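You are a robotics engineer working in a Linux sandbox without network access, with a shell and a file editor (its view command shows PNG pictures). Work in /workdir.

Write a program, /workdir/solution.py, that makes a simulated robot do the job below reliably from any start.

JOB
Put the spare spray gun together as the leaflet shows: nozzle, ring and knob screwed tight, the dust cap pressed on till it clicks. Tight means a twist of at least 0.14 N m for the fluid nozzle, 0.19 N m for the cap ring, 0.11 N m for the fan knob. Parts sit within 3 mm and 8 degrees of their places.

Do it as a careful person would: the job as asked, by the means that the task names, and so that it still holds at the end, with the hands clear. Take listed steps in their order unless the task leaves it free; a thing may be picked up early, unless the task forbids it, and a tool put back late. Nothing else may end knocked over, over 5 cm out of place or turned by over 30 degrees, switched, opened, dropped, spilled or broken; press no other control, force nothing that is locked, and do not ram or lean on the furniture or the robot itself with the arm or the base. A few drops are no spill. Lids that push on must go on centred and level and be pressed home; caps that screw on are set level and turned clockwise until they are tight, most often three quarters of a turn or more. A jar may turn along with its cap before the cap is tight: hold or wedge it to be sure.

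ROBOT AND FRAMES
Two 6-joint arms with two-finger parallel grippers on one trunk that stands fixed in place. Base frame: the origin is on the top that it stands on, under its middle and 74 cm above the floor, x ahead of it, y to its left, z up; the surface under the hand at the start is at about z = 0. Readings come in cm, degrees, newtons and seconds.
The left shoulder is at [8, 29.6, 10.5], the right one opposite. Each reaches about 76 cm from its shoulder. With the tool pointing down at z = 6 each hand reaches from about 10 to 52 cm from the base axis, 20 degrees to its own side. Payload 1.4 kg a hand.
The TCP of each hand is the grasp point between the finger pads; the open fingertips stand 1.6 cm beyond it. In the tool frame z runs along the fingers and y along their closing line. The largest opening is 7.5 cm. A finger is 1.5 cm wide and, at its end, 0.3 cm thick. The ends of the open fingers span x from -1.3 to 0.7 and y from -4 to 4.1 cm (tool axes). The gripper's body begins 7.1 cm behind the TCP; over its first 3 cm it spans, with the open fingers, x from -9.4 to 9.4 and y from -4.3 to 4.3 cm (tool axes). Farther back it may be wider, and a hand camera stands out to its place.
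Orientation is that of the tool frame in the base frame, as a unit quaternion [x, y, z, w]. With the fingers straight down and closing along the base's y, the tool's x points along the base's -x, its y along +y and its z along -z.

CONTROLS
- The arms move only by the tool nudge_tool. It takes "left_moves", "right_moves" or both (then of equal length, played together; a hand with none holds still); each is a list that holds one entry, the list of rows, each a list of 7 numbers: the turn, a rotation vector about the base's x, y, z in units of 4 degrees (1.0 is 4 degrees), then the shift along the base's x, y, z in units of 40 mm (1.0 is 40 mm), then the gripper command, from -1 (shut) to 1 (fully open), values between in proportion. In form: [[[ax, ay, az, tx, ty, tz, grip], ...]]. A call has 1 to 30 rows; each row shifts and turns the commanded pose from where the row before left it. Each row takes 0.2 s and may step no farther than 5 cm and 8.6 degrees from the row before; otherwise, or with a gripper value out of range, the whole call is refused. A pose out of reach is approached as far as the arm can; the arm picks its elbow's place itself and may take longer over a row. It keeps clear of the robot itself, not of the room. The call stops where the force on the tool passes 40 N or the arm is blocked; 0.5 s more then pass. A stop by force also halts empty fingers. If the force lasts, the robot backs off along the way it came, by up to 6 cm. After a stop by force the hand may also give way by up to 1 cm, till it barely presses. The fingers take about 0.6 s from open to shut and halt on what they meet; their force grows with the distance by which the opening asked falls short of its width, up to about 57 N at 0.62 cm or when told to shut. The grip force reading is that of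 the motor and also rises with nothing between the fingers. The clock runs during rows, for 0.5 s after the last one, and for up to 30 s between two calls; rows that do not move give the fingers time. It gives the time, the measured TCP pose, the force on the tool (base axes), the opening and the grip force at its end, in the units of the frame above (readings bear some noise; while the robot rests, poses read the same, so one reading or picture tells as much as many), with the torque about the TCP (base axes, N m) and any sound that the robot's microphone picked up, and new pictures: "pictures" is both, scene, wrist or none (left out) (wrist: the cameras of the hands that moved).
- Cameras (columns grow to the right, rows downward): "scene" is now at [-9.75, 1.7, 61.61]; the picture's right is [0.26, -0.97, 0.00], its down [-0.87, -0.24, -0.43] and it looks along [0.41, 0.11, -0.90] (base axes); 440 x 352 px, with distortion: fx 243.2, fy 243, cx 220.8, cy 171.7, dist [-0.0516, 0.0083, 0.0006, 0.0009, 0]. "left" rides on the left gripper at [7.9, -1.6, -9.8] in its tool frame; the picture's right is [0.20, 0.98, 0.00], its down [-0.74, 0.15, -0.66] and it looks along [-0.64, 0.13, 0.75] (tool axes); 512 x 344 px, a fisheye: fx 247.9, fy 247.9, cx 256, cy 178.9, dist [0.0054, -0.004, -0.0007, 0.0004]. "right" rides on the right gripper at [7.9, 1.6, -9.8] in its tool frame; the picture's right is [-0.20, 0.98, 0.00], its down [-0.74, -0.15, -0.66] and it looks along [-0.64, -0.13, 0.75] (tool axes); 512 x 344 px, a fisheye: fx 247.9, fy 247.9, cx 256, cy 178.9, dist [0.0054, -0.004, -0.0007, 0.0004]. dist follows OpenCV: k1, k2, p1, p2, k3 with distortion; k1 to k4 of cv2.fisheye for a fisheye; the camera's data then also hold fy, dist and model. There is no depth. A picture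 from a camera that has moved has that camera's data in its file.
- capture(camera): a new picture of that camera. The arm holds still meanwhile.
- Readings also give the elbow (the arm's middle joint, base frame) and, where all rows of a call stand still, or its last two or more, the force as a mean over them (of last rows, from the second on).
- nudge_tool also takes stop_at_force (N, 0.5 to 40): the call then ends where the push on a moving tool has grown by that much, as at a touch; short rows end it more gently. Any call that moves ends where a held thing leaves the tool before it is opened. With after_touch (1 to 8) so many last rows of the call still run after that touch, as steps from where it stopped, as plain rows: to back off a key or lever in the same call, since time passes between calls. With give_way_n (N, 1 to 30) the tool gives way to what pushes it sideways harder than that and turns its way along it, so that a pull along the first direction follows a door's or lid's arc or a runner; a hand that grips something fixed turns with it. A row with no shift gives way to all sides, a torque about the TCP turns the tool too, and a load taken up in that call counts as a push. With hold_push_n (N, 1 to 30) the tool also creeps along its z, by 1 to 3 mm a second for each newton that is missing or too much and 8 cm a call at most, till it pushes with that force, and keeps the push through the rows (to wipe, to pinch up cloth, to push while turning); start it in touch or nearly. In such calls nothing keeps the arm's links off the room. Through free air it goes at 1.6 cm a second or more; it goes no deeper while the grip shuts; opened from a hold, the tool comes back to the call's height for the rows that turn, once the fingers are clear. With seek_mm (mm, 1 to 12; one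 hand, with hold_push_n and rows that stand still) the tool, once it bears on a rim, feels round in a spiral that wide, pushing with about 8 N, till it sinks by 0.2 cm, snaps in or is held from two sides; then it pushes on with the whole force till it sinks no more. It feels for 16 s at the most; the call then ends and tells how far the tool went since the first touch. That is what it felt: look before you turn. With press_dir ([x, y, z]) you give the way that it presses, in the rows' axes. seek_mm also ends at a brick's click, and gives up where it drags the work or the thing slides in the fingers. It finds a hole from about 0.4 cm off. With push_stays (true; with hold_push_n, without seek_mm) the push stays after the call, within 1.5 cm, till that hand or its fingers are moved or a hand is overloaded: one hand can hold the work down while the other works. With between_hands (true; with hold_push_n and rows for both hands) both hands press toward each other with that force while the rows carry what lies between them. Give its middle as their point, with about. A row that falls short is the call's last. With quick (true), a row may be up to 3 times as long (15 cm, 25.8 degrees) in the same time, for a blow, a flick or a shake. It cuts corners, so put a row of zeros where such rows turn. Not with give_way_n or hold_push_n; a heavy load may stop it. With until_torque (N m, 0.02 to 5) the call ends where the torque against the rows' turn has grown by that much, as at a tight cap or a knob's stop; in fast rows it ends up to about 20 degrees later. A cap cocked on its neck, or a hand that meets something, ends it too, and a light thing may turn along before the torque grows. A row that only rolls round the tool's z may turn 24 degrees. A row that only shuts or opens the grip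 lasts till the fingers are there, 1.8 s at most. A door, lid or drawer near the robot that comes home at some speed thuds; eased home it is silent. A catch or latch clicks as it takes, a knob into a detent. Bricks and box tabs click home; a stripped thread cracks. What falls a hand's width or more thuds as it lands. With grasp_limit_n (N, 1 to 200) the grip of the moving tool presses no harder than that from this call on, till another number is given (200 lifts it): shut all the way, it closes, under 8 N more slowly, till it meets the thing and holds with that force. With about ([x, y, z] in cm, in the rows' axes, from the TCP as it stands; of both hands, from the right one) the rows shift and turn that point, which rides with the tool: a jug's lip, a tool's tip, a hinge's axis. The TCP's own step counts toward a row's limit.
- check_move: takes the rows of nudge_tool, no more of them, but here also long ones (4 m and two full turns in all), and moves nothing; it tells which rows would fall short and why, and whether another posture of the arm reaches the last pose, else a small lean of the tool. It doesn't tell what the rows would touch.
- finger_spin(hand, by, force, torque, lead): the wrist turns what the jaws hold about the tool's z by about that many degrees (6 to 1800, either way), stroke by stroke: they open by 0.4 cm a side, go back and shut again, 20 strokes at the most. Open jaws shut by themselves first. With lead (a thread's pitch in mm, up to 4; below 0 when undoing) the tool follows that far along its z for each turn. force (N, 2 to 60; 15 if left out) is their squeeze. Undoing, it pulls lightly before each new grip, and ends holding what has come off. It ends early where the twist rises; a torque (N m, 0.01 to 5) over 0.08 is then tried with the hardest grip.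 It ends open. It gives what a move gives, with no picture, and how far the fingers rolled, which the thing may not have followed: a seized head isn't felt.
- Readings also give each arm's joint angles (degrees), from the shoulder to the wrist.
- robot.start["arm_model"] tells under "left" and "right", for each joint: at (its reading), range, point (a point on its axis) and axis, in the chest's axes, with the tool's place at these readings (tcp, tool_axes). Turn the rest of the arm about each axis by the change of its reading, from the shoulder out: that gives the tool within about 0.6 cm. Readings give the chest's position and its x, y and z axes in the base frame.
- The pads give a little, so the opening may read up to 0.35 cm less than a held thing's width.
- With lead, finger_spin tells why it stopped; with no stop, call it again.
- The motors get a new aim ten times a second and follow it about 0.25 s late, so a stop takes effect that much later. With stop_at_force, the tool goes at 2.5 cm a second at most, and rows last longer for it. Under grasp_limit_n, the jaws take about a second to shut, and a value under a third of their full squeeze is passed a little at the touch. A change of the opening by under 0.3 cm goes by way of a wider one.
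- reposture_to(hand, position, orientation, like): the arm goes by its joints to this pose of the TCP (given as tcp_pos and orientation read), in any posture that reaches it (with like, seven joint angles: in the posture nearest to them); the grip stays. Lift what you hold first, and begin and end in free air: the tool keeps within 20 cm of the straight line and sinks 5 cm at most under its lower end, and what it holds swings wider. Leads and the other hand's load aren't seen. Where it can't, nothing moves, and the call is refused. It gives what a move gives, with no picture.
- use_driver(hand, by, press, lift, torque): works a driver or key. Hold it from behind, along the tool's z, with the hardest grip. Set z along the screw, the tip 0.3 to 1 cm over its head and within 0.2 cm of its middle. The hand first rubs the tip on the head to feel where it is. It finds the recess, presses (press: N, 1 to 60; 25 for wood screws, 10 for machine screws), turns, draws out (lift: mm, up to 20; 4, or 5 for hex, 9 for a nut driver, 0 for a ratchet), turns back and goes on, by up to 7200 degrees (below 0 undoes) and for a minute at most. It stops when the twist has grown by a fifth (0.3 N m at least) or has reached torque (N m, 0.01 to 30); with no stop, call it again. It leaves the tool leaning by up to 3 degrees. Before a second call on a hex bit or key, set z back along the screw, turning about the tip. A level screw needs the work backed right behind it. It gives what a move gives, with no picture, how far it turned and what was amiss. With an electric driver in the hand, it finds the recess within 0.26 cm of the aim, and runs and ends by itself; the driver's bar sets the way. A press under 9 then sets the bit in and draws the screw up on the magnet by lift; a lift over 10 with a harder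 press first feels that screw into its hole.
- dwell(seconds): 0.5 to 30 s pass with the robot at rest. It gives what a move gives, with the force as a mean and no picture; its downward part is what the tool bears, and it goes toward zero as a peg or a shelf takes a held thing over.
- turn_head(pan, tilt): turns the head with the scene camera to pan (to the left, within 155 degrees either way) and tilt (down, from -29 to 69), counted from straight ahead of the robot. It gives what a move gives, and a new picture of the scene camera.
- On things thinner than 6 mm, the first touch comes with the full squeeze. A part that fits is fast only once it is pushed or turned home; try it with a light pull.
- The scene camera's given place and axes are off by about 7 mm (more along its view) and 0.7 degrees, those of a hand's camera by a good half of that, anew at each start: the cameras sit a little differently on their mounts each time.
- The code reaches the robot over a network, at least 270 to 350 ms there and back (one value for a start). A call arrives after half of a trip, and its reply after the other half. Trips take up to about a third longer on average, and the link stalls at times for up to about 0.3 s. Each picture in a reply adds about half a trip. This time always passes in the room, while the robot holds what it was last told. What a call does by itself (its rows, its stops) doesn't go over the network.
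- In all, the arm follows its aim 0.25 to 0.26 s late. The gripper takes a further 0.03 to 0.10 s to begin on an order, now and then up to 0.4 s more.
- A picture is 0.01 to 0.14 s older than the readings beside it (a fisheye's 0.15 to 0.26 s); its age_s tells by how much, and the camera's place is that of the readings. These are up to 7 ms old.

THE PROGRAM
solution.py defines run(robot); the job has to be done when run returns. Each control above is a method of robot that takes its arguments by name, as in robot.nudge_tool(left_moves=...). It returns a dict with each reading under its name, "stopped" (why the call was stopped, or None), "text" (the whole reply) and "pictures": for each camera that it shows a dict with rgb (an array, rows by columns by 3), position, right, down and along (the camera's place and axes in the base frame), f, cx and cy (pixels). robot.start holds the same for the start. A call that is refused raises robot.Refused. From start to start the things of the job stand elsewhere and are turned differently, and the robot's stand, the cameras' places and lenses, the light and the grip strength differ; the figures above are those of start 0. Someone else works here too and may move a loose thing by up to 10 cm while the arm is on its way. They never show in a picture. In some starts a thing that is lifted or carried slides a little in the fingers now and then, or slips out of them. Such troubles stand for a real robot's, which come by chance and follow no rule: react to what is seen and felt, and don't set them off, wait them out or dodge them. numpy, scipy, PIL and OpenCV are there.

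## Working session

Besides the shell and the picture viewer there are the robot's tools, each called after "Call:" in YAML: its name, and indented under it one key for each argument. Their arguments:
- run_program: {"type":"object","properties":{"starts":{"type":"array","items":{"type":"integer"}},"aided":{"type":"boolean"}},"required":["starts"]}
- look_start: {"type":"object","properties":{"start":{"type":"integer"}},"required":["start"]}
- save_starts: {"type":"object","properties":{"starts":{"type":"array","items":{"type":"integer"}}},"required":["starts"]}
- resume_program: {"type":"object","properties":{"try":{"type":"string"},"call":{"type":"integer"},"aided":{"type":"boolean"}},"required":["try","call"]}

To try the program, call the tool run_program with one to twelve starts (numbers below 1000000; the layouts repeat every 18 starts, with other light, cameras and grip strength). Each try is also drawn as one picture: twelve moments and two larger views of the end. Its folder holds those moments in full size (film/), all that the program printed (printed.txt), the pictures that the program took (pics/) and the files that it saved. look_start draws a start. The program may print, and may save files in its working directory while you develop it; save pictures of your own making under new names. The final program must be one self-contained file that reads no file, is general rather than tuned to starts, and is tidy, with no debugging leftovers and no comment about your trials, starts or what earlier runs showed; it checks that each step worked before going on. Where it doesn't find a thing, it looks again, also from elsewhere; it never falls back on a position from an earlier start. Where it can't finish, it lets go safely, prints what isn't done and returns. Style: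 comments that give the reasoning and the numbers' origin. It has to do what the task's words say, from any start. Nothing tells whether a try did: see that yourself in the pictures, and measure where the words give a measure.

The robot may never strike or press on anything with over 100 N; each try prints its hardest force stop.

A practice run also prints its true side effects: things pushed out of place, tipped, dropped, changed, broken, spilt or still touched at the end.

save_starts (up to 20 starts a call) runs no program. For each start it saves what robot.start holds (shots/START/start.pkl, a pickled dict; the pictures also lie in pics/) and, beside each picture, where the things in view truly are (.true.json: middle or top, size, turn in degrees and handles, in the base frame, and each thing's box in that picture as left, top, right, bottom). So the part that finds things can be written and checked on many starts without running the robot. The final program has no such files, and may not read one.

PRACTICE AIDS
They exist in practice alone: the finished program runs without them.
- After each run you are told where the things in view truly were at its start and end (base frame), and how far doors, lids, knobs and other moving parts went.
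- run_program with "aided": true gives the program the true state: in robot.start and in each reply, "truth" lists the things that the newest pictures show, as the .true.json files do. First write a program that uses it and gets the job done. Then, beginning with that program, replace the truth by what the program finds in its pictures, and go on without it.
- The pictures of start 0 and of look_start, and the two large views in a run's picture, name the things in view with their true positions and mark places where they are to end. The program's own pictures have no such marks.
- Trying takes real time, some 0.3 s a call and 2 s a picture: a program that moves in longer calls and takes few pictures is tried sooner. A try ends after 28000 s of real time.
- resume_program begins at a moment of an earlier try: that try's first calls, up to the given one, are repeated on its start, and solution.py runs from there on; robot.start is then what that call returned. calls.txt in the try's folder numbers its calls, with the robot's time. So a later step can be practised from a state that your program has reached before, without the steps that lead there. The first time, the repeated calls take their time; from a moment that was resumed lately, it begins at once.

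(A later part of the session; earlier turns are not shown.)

```bash
cd /workdir; wc -l src/*.py; cat src/j_plan.py
```

```text
   216 src/a_geom.py
   165 src/b_fit.py
   107 src/c_shapes.py
   111 src/d_parts.py
   101 src/e_kin.py
    74 src/f_room.py
   280 src/g_find.py
   315 src/h_arm.py
   388 src/i_cell.py
   111 src/j_plan.py
   462 src/k_job.py
  2330 total


# ---------------------------------------------------------------- choosing grips

# The wrist cannot point straight down as high up as the gun's top, so the hand leans forward by a pitch.
# It closes on a part's sides, and keeps that pitch, and so the part upright, until it lets go.
PITCHES = np.arange(-40, 51, 5)
SWINGS = np.arange(-140, 141, 5)     # headings, counted from the way the arm reaches out
SLACK = 2.0                         # how much wider than a part the fingers open
TIP_CORNERS = vec((0.4, 0, 1.6), (0.7, 0, 1.3), (-0.62, 0, 1.6))
AT_GUN, AT_TABLE = ("gun", "stack"), ("table", "board")     # what the fingertips may touch there


def grip_on(part, T, heading, pitch):
    """The tool's pose for a part that lies so: the vertical through its waist runs up the middle of the blades."""
    R, waist = hand_axes(0, pitch), apply(T, Z * part.waist)
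    tips = waist[2] - (part.waist - part.tip if lean_of(T) < 45 else 0.7)
    ahead = R[0] @ (0.009 * pitch - 0.08, 0, 1.3)
    return pose((*waist[:2], max(tips, 0.05)), turn(Z * heading)) @ pose((-ahead, 0, -(TIP_CORNERS @ R[2]).min()), R)


def squared_up(part, T, heading):
    """The nearest heading at which the fingers close across a lying part, or on two flats of the nozzle."""
    if lies(T):
        return heading - wrap(heading - bearing(T[:, 2]), 180)
    return heading - wrap(heading + 90 - bearing(T[:, 0]), 60) if part is NOZZLE else heading


def room_round(arm, part, postures, touching):
    """The clearance (cm) of a hand that is open round a part."""
    return arm.clearance(postures, [part.name, "berth"], part.width + SLACK, touching)


def ease(arm, part, poses, rise, touching):
    """How well (over 0: feasible, up to 1) an arm can take these poses round a part, and go straight up from them."""
    flat = poses.reshape(-1, 4, 4)
    result = np.ones(len(flat))
    for lift in (0, rise):
        good = np.flatnonzero(result > 0)
        if len(good):
            postures, room = arm.solve(pose(lift * Z) @ flat[good])
            clear = room_round(arm, part, postures, touching)
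            margins = (room - 1.5) / 6, (clear - 0.3) / 2, (arm.chain.reach_left(postures) - 2) / 7
            result[good] = np.min([result[good], *margins], 0)
    return np.maximum(result, 0).reshape(poses.shape[:-2])


def spun_round(poses, spot, headings):
    """Poses for the heading 0, turned about the vertical through a spot to each of the headings."""
    return np.array([about(spot, Z * heading) for heading in headings]) @ np.array(poses)[:, None]


def widest(headings, eases):
    """The widest range of feasible headings, clockwise from above."""
    edges = np.flatnonzero(np.diff(np.r_[0, eases > 0.05, 0])).reshape(-1, 2)
    if not len(edges):
        return 0.0, 0.0
    first, end = max(edges, key=np.diff)
    return headings[end - 1], headings[first]


# Among equals, the hand that faces the way the arm reaches out leaves most room for corrections.
FACING = 1 - 0.3 * (SWINGS / 140) ** 2
# A pitch of about 22 degrees gives the best pictures and leaves the wrist room.
LEANING = np.exp(-((PITCHES - 22) / 35) ** 2)


class Grips:
    """The ease, by pitch and heading, with which an arm can grip a part that lies so."""

    def __init__(self, arm, part, T, rise, touching):
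        spot = apply(T, Z * part.waist)
        self.headings = bearing(spot - arm.chain.base) + SWINGS
        poses = spun_round([grip_on(part, T, 0, pitch) for pitch in PITCHES], spot, self.headings)
        self.ease = ease(arm, part, poses, rise, touching) * FACING * CHANCE.uniform(0.93, 1, poses.shape[:2])
        if touching is AT_GUN:
            self.ease[PITCHES < 5] = 0
        self.strokes = np.array([widest(self.headings, row) for row in self.ease])
        self.spans = self.strokes[:, 0] - self.strokes[:, 1]


# What a grip is worth that only serves to put a part down again: better placed, or stood up, or just turned.
RELAY, STAND_UP, TURN_ROUND = 1e-3, 1e-3, 1e-5


def best_pick(arm, part, T, at_gun, gun_y):
    """The best (value, heading, pitch) for taking up a loose part. With over RELAY it can go straight on the gun."""
    grips = Grips(arm, part, T, 4, AT_TABLE)
    if part.lowest(T) < BOARD_TOP / 2:
        # The board's place is known only roughly, so a fingertip that seems to meet it is not ruled out.
        grips.ease = 0.1 * grips.ease + 0.9 * Grips(arm, part, T, 4, ["table"]).ease
    headings = squared_up(part, T, grips.headings)
    if lean_of(T) < 45:
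        onward = np.tile(at_gun.ease.max(1)[:, None], len(headings))
        if part is AIR_CAP:
            # The heading at the gun has to bring the horns along its y.
            fits = np.abs(wrap(at_gun.headings - headings[:, None] + bearing(T[:, 0]) - gun_y, 180)) <= 2.5
            onward = (at_gun.ease[:, None] * fits).max(2)
        if part.turns:
            onward *= np.minimum(0.3 + at_gun.spans / 150, 1)[:, None]
        onward = np.maximum(onward, RELAY) * LEANING[:, None]
    elif lies(T):
        # Turning the hand from one end of its pitches to the other stands a lying part up.
        top_ahead = np.cos(np.radians(headings - bearing(T[:, 2]))) > 0
        needed = PITCHES[:, None] + np.where(top_ahead, 1, -1) * lean_of(T)
        onward = np.maximum(STAND_UP * ramp(np.abs(needed - 2.5), 62, 42), TURN_ROUND * LEANING[:, None])
    else:
        onward = STAND_UP * ramp(np.abs(PITCHES - 2.5), 15, 42)[:, None]
    value = grips.ease * onward * (np.abs(headings - grips.headings) <= 2.5)
    row, column = np.unravel_index(value.argmax(), value.shape)
    return value[row, column], headings[column], PITCHES[row]
```

```bash
cd /workdir; sed -n 1,330p src/k_job.py
```

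```text
# ---------------------------------------------------------------- the job

# The joints' friction adds up to this much (N m) to the twist that is read while a part turns freely.
IDLE_TWIST = 0.14
FULL_SQUEEZE = 200      # a limit this high is none


class Job(Cell):

    def on_gun(self, part, held, z, heading, aside=np.zeros(3)):
        """The tool's pose that brings a part, held so, upright to a height over its place."""
        yaw = heading + 90 - bearing(held[1, :3])
        if part is AIR_CAP:
            yaw -= wrap(yaw - bearing(self.gun[:, 1]), 180)
        return pose(apply(self.gun, part.axis + aside + z * Z), turn(Z * yaw)) @ inv(held)

    def gun_grips(self, part, T, rise):
        return {arm: Grips(arm, part, self.gun @ T, rise, AT_GUN) for arm in self.arms}

    # -- getting a part into the hand

    def plan_pick(self, part, T, at_gun):
        """The best (value, arm, heading, pitch); bringing out the other arm has to be worth it."""
        picks = [(arm, *best_pick(arm, part, T, at_gun[arm], bearing(self.gun[:, 1]))) for arm in self.arms]
        return max(((value * (0.8 if self.folded(arm) else 1), arm, *grip) for arm, value, *grip in picks),
                   key=lambda pick: pick[0])

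    def fetch(self, part):
        """Ends with the part in a hand that can put it on the gun; on the way it may be put down and taken anew."""
        at_gun = self.gun_grips(part, part.upright(part.rest), part.clear - part.rest + 0.8)
        for _ in range(6):
            arm = next((arm for arm in self.arms if arm.part), None)
            if arm is None:
                if part not in self.places:
                    self.search(part)
                if part in self.doubted:
                    self.examine(part)
                value, arm, heading, pitch = self.plan_pick(part, self.places[part], at_gun)
                if not value:
                    self.miss(part, self.places[part][:3, 3])
                    raise Setback(f"the {part.name} seems to lie where no hand can grip it")
                if not arm.calibrated:
                    self.use(arm)
                    return self.fetch(part)
                self.use(arm)
                self.take(arm, part, heading, pitch)
            if self.ways_on(arm)[1].any():
                return arm
            self.put_down(arm, at_gun)
        raise Setback(f"no grip was found that gets the {part.name} to the gun")

    def take(self, arm, part, heading, pitch):
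        """Comes down round a loose part, looking at it three times on the way, grips it and lifts it."""
        def grip(lift=0.0):
            return shifted(grip_on(part, self.places[part], squared_up(part, self.places[part], heading), pitch), lift * Z)

        arm.opening = min(OPEN, part.width + SLACK + 0.6)
        arm.go(grip(5.5))
        view, planned = self.view(arm.picture(), arm), self.places[part]
        score, T = self.sight_part(view, part, 4)
        shift = flat_distance(apply(T, part.middle), apply(planned, part.middle)) if score else np.inf
        # Right where it was expected a weaker sight will do: it may stand before the leaflet, which is masked out.
        if score < (0.3 if shift < 1 and part is not NOZZLE else 0.55):
            self.miss(part, planned[:3, 3])
            self.survey(view, 0.9)
            raise Setback(f"the {part.name} is not where it was seen")
        self.note(part, T, score)
        if shift > 2 or angle_between(T[:3, 2], planned[:3, 2]) > 25:
            raise Setback(f"the {part.name} lies otherwise than it seemed")
        for lift in (2.8, 0):
            if room_round(arm, part, arm.postures([grip(4), grip(2), grip()], arm.q), AT_TABLE).min() < -0.2:
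                raise Setback(f"there is less room round the {part.name} than it seemed")
            arm.glide(grip(lift))
            view = self.view(arm.picture(), arm)
            score, T = self.sight_part(view, part, 0.6)
            if score < 0.15 and lift:
                raise Setback(f"the {part.name} went out of sight")
            # Between the fingers less of it shows, so a fit that jumps is more likely wrong than the one before.
            if score > 0.55 and flat_distance(apply(T, part.middle), apply(self.places[part], part.middle)) < 0.3 + lift / 4:
                self.note(part, T, score)
        arm.settle(grip(), (0.1, 0.1, 0.06), 3)
        self.doubt(part)        # a grip that fails may tip it over
        self.shut(arm, part, part.squeeze, lean_of(self.places[part]) > 45)
        # The fingers have pulled it into their middle, and turned the nozzle's flats or a lying part to face them.
        T, across = self.places[part], unit(arm.tool[:3, 1] * (1, 1, 0))
        waist = apply(T, Z * part.waist)
        T = about(waist, Z * (arm.heading - squared_up(part, T, arm.heading))) @ T
        T = shifted(T, across * (across @ (apply(arm.tool, arm.point) - waist)))
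        arm.part, arm.held = part, inv(arm.tool) @ T
        self.forget(part)
        self.missed_at[part] = []
        # The first centimetre goes slowly, as a washer has to come off its peg.
        arm.glide(shifted(arm.tool, 1.2 * Z), 0.4, free=False)
        arm.glide(shifted(arm.tool, 3.5 * Z), 1.5)
        self.check_load(arm)
        self.sight_load(arm, arm.picture())

    def shut(self, arm, part, squeeze, lying=False):
        """The pads give by up to 0.35 cm. A lying part may be met at its widest: a flange, or the nozzle's corners."""
        def fits():
            return part.width - 0.4 < arm.gap < (2 * part.radius if lying else part.width) + 0.12

        arm.set_fingers(0, grasp_limit_n=squeeze)
        if not fits():
            arm.play([arm.aim] * 3)
        if not fits():
            raise Setback(f"the fingers closed to {arm.gap:.1f} cm on the {part.name}")

    def check_load(self, arm):
        if arm.part and arm.gap < arm.part.width - 0.6:
            part, T, arm.part = arm.part, inv(self.gun) @ arm.tool @ arm.held, None
            if flat_distance(T[:3, 3], part.axis) < 1.5:
                # It may well have dropped onto its place.
                self.set_fitted(part, part.upright(part.mouth, bearing(T[:, 0])))
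                self.let_go(arm, part)
                self.inspect(arm, part)
            else:
                self.miss(part, apply(self.gun, T[:3, 3]), fallen=True)
            raise Setback(f"the {part.name} slipped out of the fingers")

    def put_down(self, arm, at_gun):
        """Puts the load on a free spot from which it is better to take: upright if the hand can turn so far."""
        part = arm.part
        spots = grid((12, 45, 4.0), (-36, 37, 4.0), (0, 1))
        space = self.room.distance(spots, ["table"])
        # Most grips are feasible some 24 cm from an arm's base, with 9 cm of space.
        suits = ramp(space, 3.5, 9) * np.exp(-((flat_distance(spots, arm.chain.base) - 24) / 16) ** 2)
        grips = [pose(R=hand_axes(0, pitch)) for pitch in PITCHES]
        grips = [shifted(T, -apply(T @ arm.held, part.middle)) for T in grips]
        grips = [shifted(T, -Z * min(part.lowest(T @ arm.held), apply(T, TIP_CORNERS)[:, 2].min())) for T in grips]
        leans = np.array([lean_of(T @ arm.held) for T in grips])
        # Let go with some lean, a part rocks onto its underside or its side; a flat one stays on its side less easily.
        worth = np.maximum(ramp(leans, 20, 0), 0.01 * ramp(leans, 60, 90) * ramp(leans, 90 + min(30, 14 * part.height), 90))
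        best = 0, None, None
        for _ in range(6):
            spot = spots[suits.argmax()]
            suits *= ramp(flat_distance(spots, spot), 0, 14)
            headings = bearing(spot - arm.chain.base) + SWINGS[::2]
            poses = pose(spot) @ spun_round(grips, np.zeros(3), headings)
            values = np.zeros(poses.shape[:2])
            values[worth > 0] = ease(arm, part, poses[worth > 0], 4, ["table"]) * worth[worth > 0, None] * FACING[::2]
            if values.any():
                goal = poses[np.unravel_index(values.argmax(), values.shape)]
                T = goal @ arm.held
                axis = Z if lean_of(T) < 45 else T[:3, 2] * (1, 1, 0)
                T = part.resting(turn(swing(T[:3, 2], axis)) @ T[:3, :3], spot)
                value = self.plan_pick(part, T, at_gun)[0] * values.max() ** 0.5
                best = max(best, (value, goal, T), key=lambda option: option[0])
        _, goal, T = best
        if goal is None:
            raise Setback(f"there is no spot to put the {part.name} down")
        arm.go(shifted(goal, 3.5 * Z))
        self.check_load(arm)
        arm.glide(shifted(goal, 0.5 * Z))
        arm.glide(shifted(goal, -0.1 * Z), 0.2, free=False)
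        arm.part = None
        self.note(part, T)
        if lean_of(goal @ arm.held) < 8:
            self.trust(part)
        arm.set_fingers(min(OPEN, part.width + SLACK))
        arm.glide(shifted(arm.tool, 4.5 * Z))

    # -- putting it on

    def ways_on(self, arm):
        """Headings, and the ease with which the hand can put its load on the gun at each."""
        part = arm.part
        headings = bearing(apply(self.gun, part.axis) - arm.chain.base) + SWINGS
        poses = np.array([self.on_gun(part, arm.held, part.rest, heading) for heading in headings])
        # The fingers of a hand that stood a part up, or that leans over backward, do not hold it as the gun needs.
        tips = apply(inv(arm.held), TIP_CORNERS)[:, 2].min()
        fit_to_use = abs(tips - part.tip) < 0.5 and arm.held[0, 2] < 0
        return headings, ease(arm, part, poses, part.clear - part.rest + 0.8, AT_GUN) * FACING * fit_to_use

    def aim_at_gun(self, arm):
        """One picture shows both the gun and the load, so the errors of arm and camera drop out."""
        self.check_load(arm)
        self.sight_load(arm, self.look_at_gun(arm))
        if arm.part is DUST_CAP and abs(self.horns_askew()) > 4.5:
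            raise Setback("the air cap has turned")

    def put_on(self, arm):
        """Brings the load over its place, looking three times on the way down, and leaves it there."""
        part = arm.part
        headings, eases = self.ways_on(arm)

        def over(z, aside=np.zeros(3)):
            return self.on_gun(part, arm.held, z, headings[eases.argmax()], aside)

        arm.go(over(part.clear + 2))
        self.aim_at_gun(arm)
        for z in sorted({part.clear + 0.4, part.mouth + 0.4}, reverse=True):
            arm.glide(over(z), 0.6)
            self.aim_at_gun(arm)
            arm.settle(over(z))
        self.lower(arm, over)
        self.check_load(arm)
        arm.part = None
        self.set_fitted(part, part.upright(part.rest, bearing((inv(self.gun) @ arm.tool @ arm.held)[:, 0])))
        self.let_go(arm, part)
        self.inspect(arm, part)

    def lower(self, arm, over):
        """Sinks the load till it stops under the last rim; over(z, aside) gives the tool's poses.

        It is led at most 0.8 cm lower than it is, which makes 3 N. Where it catches, it is led to and fro in a
        widening star (circles would roll the air cap round); friction keeps it some 0.4 cm behind."""
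        part, spoke, now = arm.part, 0.0, (arm.tool @ arm.held)[2, 3]
        while spoke < 1:
            before, z = now, max(now - 0.8, part.rest - 0.4)
            if spoke:
                ends = circle(spoke, 0, 6)[:3] @ turn(Z * CHANCE.uniform(0, 180))
                poses = [over(z, share * end) for end in ends for share in (0.5, 1, 1, 0.3, -0.4, -1, -1, -0.4, 0)]
            else:
                poses = [over(min(before, z + up)) for up in (0.6, 0.4, 0.2, 0)]
            arm.follow(arm.postures(poses, arm.q), free=False)
            now = (arm.tool @ arm.held)[2, 3]
            sank = now < before - 0.25
            # The wider the star that found nothing deeper, the likelier this is the bottom, and misjudged.
            if now < part.past + spoke / 4 and (z < part.rest - 0.3 or not sank):
                return
            spoke = 0.0 if sank else max(spoke + 0.15, 0.3)
        raise Setback(f"the {part.name} caught {now - part.rest:.1f} cm over its place")

    def let_go(self, arm, part):
        """Opens the fingers and rises over the part."""
        arm.relax()
        arm.set_fingers(2 * part.radius + 1.2)
        top = max(self.fitted[part][2, 3] + part.height, part.clear)
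        arm.glide(shifted(arm.tool, Z * max(0, top + 1.2 - apply(arm.tool, TIP_CORNERS)[:, 2].min())))

    def inspect(self, arm, part):
        """Sees how a part sits that lies loose on the gun; bad news are checked from two more sides."""
        spot, seen = apply(self.gun, part.axis + (part.clear + 5) * Z), False
        for side in (None, 45, -45):
            if side is None or self.face(arm, spot, side, 2, 22):
                T = self.sight_fitted(arm, self.look_at_gun(arm), part)
                if T is not None:
                    self.set_fitted(part, T)
                    if self.sits(part):
                        return self.set_fitted(part, part.upright(T[2, 3], bearing(T[:, 0])))
                    seen = True
        if not seen:
            self.set_fitted(part, None)
            self.miss(part, spot, fallen=True)
        raise Setback(f"the {part.name} does not sit as it should" if seen else f"the {part.name} is not on the gun")

    def sits(self, part):
        return self.fitted[part][2, 3] < part.past and lean_of(self.fitted[part]) < 6

    def regrip(self, part):
        """Grips a part on the gun where the hand can turn farthest. Gives arm, grip and range of headings."""
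        options = [(min(span, 130) * leaning ** 0.5 * (0.8 if self.folded(arm) else 1), arm, pitch, stroke)
                   for arm, grips in self.gun_grips(part, self.fitted[part], 3).items()
                   for pitch, leaning, span, stroke in zip(PITCHES, LEANING, grips.spans, grips.strokes)]
        value, arm, pitch, (first, last) = max(options, key=lambda option: option[0])
        if not value:
            raise Setback(f"no hand reaches the {part.name} on the gun")
        if not arm.calibrated:
            self.use(arm)
            return self.regrip(part)
        self.use(arm)
        first, last = first - 3, last + 3
        heading = self.first_heading(part, first) if part.turns and self.sits(part) else (first + last) / 2

        def grip(lift=0.0):
            T = self.gun @ self.fitted[part]
            return shifted(grip_on(part, T, squared_up(part, T, heading), pitch), lift * Z)

        arm.opening = 2 * part.radius + 1.2
        arm.go(grip(max(part.height, part.clear - part.seat) - part.tip + 1.2))
        self.look_at_gun(arm)
        arm.glide(grip())
        self.look_at_gun(arm)
        arm.settle(grip(), (0.07, 0.07, 0.07), 3)
        self.shut(arm, part, part.squeeze)
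        return arm, inv(grip()) @ self.gun @ self.fitted[part], (first, last)

    def first_heading(self, part, limit):
        heading = squared_up(part, self.gun @ self.fitted[part], limit)
        return heading - 60 * (heading > limit + 7)

    def take_off(self, part):
        """Lifts a part that does not sit well off the gun, to put it on anew."""
        arm, _, _ = self.regrip(part)
        arm.part, arm.held = part, inv(arm.tool) @ self.gun @ self.fitted[part]
        self.set_fitted(part, None)
        self.doubt(part)
        self.withdraw(arm)

    def horns_askew(self):
        """The leaflet has the air cap's horns in line with the FAN arm."""
        return wrap(bearing(self.fitted[AIR_CAP][:, 0]) - 90, 180)

    def align_horns(self):
        """Turns the air cap to within 3 degrees, which leaves 5 for what the later parts drag it round."""
        for _ in range(3):
            if abs(self.horns_askew()) < 3:
                return
            self.empty_hands()
            arm, _, _ = self.regrip(AIR_CAP)
            T, angle = self.fitted[AIR_CAP], -np.clip(self.horns_askew(), -25, 25)
            arm.glide(about(self.gun[:3, 3], Z * angle) @ arm.tool, free=False)
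            self.set_fitted(AIR_CAP, AIR_CAP.upright(T[2, 3], bearing(T[:, 0]) + angle))
            self.let_go(arm, AIR_CAP)
            self.look_at_gun(arm)
        if abs(self.horns_askew()) > 6:
            raise Setback("the air cap's horns stay askew")

    # -- making it fast

    def twist(self, arm, part, held, first, last, **options):
        """Turns the gripped part clockwise from heading to heading, with 1 N on it. Tells whether that was stopped."""
        before, T = arm.heading, self.fitted[part]
        headings = np.linspace(first, last, int((first - last) / 6) + 2)[1:]
        poses = [self.on_gun(part, held, T[2, 3] - 0.25, heading) for heading in headings]
        stopped = arm.play(arm.aims_for(arm.postures(poses, arm.q)), **options)
        turned = wrap(before - arm.heading - 150) + 150
        z = max(part.seat, T[2, 3] - (part.rest - part.seat) * turned / (360 * part.turns))
        self.set_fitted(part, part.upright(z, bearing(T[:, 0]) - turned))
        return stopped

    def resistance(self, arm, part):
        """The twist (N m) about the part's axis with which it holds the hand back."""
        return (arm.moment + np.cross(arm.tool[:3, 3] - apply(self.gun, part.axis), arm.force) / 100)[2]

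    def tighten(self, arm, part, held, first, last):
        """Turns on in small steps with the hardest grip. Tells whether the twist reached twice what is asked.
```

```bash
cd /workdir; sed -n 330,470p src/k_job.py; cat src/f_room.py
```

```text
        """Turns on in small steps with the hardest grip. Tells whether the twist reached twice what is asked.

        A single reading scatters by 0.1 N m, so the mean of two counts."""
        arm.set_fingers(0, grasp_limit_n=FULL_SQUEEZE)
        twists = [0.0]
        for goal in np.arange(first - 2.5, max(first - 50, last - 5), -2.5):
            self.twist(arm, part, held, goal + 2.5, goal)
            twists.append(self.resistance(arm, part))
            if np.mean(twists[-2:]) > 2 * part.tight + IDLE_TWIST:
                return True
        return False

    def screw(self, part):
        """Runs the part down stroke by stroke, with a grip that slips before it can do harm, and tightens it."""
        arm, held, (first, last) = self.regrip(part)
        turned, thread = 0.0, 360 * part.turns

        def heading():
            return (first + last) / 2 + wrap(arm.heading - (first + last) / 2)

        while turned < thread + 720:
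            start = heading()
            stopped = self.twist(arm, part, held, start, last, until_torque=1.3 * part.tight)
            tight = ((stopped or self.resistance(arm, part) > part.tight + IDLE_TWIST)
                     and self.tighten(arm, part, held, heading(), last))
            turned += max(start - heading(), 15)
            # Before the thread's end it may be the hand that has met something, unless a new stroke stops at once.
            if tight and (turned > thread - 45 or start - heading() < 30):
                break
            arm.opening = 2 * part.radius + 1.2
            back = self.first_heading(part, first)
            headings = np.linspace(heading(), back, int(abs(back - heading()) / 7.5) + 2)[1:]
            arm.follow(arm.postures([self.on_gun(part, held, self.fitted[part][2, 3], h) for h in headings], arm.q))
            self.shut(arm, part, part.squeeze if turned < thread else FULL_SQUEEZE)
        self.let_go(arm, part)
        if tight and turned > thread - 45:
            self.look_at_gun(arm)
            return
        self.inspect(arm, part)
        if not tight and self.fitted[part][2, 3] > part.rest - 0.1:
            self.take_off(part)
        if not tight or self.fitted[part][2, 3] > part.seat + 0.15:
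            raise Setback(f"the {part.name} is tight but not down" if tight else f"the {part.name} does not get tight")

    def press(self, part):
        """Presses the part down a little harder each time, once more after it has clicked; that takes some 11 N."""
        arm, _, _ = self.regrip(part)
        slack, arm.sounds = arm.aim.copy(), ""
        for force in (8, 14, 20, 26, 32):
            clicked = arm.heard_click
            arm.play([*np.linspace(arm.aim, slack + arm.give(-Z * force), 4)[1:]])
            if clicked:
                break
        self.let_go(arm, part)
        if not arm.heard_click:
            self.inspect(arm, part)
            if self.fitted[part][2, 3] > (part.rest + part.seat) / 2:
                raise Setback(f"the {part.name} did not click")
        self.set_fitted(part, part.upright(part.seat))

    # -- the whole

    def withdraw(self, arm):
        """Rises straight out of whatever the hand is in, with its load if it has one."""
        if not arm.part and arm.opening == 0:
            arm.set_fingers(min(OPEN, arm.gap + SLACK))
        lifts = np.arange(0, 8.0, 0.5)
        postures, _ = arm.solve(np.array([shifted(arm.tool, lift * Z) for lift in lifts]), arm.q)
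        clear = arm.clearance(postures, ["berth"], 0.0) > 1
        if not clear[0]:
            arm.glide(shifted(arm.tool, Z * lifts[clear.argmax() if clear.any() else -1]), 0.6)

    def complete(self, part):
        if part in self.fitted and not self.sits(part):
            self.take_off(part)
        if part not in self.fitted:
            if part in (RING, DUST_CAP):
                self.align_horns()
            self.put_on(self.fetch(part))
        if part.turns:
            self.screw(part)
        elif part is DUST_CAP:
            self.press(part)
        self.done.append(part)

    def recover(self):
        for arm in self.arms:
            for step in () if self.folded(arm) else (self.feel_load, self.withdraw):
                self.attempt(step, arm)

    def feel_load(self, arm):
        """Rows that stand still give the fingers time to show whether they have lost their load."""
        arm.play([arm.aim] * 3)
        self.check_load(arm)

    def attempt(self, step, *arguments):
        try:
            step(*arguments)
            return True
        except (Setback, self.robot.Refused, np.linalg.LinAlgError) as reason:
            print(reason)
            return False

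    def persist(self, step, *arguments, tries):
        for _ in range(tries):
            if self.attempt(step, *arguments):
                return True
            self.recover()
        return False

    def empty_hands(self):
        for arm in self.arms:
            if arm.part:
                self.put_down(arm, self.gun_grips(arm.part, arm.part.upright(arm.part.rest), 3))

    def stand_clear(self):
        self.empty_hands()
        for arm in sorted(self.arms, key=self.folded):
            self.fold(arm)

    def work(self):
        if self.persist(self.look_round, tries=3):
            for part in PARTS:
                if not self.persist(self.complete, part, tries=16):
                    break
                print(f"the {part.name} is on")
        self.persist(self.stand_clear, tries=3)
        missing = [part.name for part in PARTS if part not in self.done]
        print("not done: " + ", ".join(missing) if missing else "the gun is put together")


def run(robot):
    Job(robot).work()


# ---------------------------------------------------------------- keeping clear

class Room:
    """The table and all that stands on it, as boxes and upright cylinders."""

    def __init__(self):
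        self.things = {}

    def put(self, name, obstacles, T=np.eye(4)):
        self.things[name] = [(inv(T @ place), half, radius) for place, half, radius in obstacles]

    def distance(self, points, skip=()):
        points = points.astype(np.float32)
        best = np.full(points.shape[:-1], 99.0) if "table" in skip else points[..., 2].copy()
        for name, obstacles in self.things.items():
            for view, half, radius in obstacles if name not in skip else ():
                view = view.astype(np.float32)
                x, y, z = np.moveaxis(np.abs(points @ view[:3, :3].T + view[:3, 3]) - half.astype(np.float32), -1, 0)
                side = np.hypot(np.maximum(x, 0), np.maximum(y, 0)) + np.minimum(np.maximum(x, y), 0) - radius
                d = np.hypot(np.maximum(side, 0), np.maximum(z, 0)) + np.minimum(np.maximum(side, z), 0)
                best = np.minimum(best, d)
        return best


# Degrees of each joint that move the hand about as far as one row may (4 cm or 8 degrees).
STRIDE = vec(5.5, 5.5, 6.5, 8, 8, 8)
# A little chance in each choice keeps a second try from repeating the first.
CHANCE = np.random.default_rng(0)


def between(a, b, fineness=1.0):
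    """Postures on the straight way from a to b, without a."""
    n = max(1, int(np.ceil(np.linalg.norm((b - a) / STRIDE) * fineness)))
    return np.linspace(a, b, n + 1)[1:]


def route(clearance, start, goal, known, low, high, margin):
    """The corners of a short way between two postures, or None: a roadmap whose edges are checked on demand.

    Its nodes are random ones and the known ones; by these a hand can always leave the way it came.
    Near an end that is itself closer than the margin to something, the way only has to get no closer."""
    ends = np.array([start, goal])
    at_ends = np.minimum(clearance(ends), margin) - 0.2

    def free(postures):
        away = np.linalg.norm((postures[:, None] - ends) / STRIDE, axis=2)
        return clearance(postures) >= np.minimum((at_ends + 0.7 * np.maximum(away - 0.5, 0)).min(1), margin)

    if free(between(start, goal, 3)).all():
        return ends
    for count, spread in ((200, 3), (500, 5), (900, 8)):
        along = np.clip(CHANCE.uniform(-0.3, 1.3, (count, 1)), 0, 1)
        aside = CHANCE.normal(size=(count, 6)) * STRIDE * spread * CHANCE.uniform(0.2, 1, (count, 1))
        nodes = np.vstack([known, np.clip(start + along * (goal - start) + aside, low + 3, high - 3)])
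        nodes = np.vstack([ends, nodes[free(nodes)]])
        cost = np.linalg.norm((nodes[:, None] - nodes) / STRIDE, axis=2) + 1.5
        checked = set()
        for _ in range(count):
            lengths, before = dijkstra(cost, indices=0, return_predecessors=True)
            if np.isinf(lengths[1]):
                break
            path = [1]
            while path[0]:
                path.insert(0, before[path[0]])
            for i, j in zip(path, path[1:]):
                if (i, j) not in checked and not free(between(nodes[i], nodes[j], 3)).all():
                    cost[i, j] = cost[j, i] = 0
                    break
                checked.add((i, j))
            else:
                return nodes[path]
    return None
```

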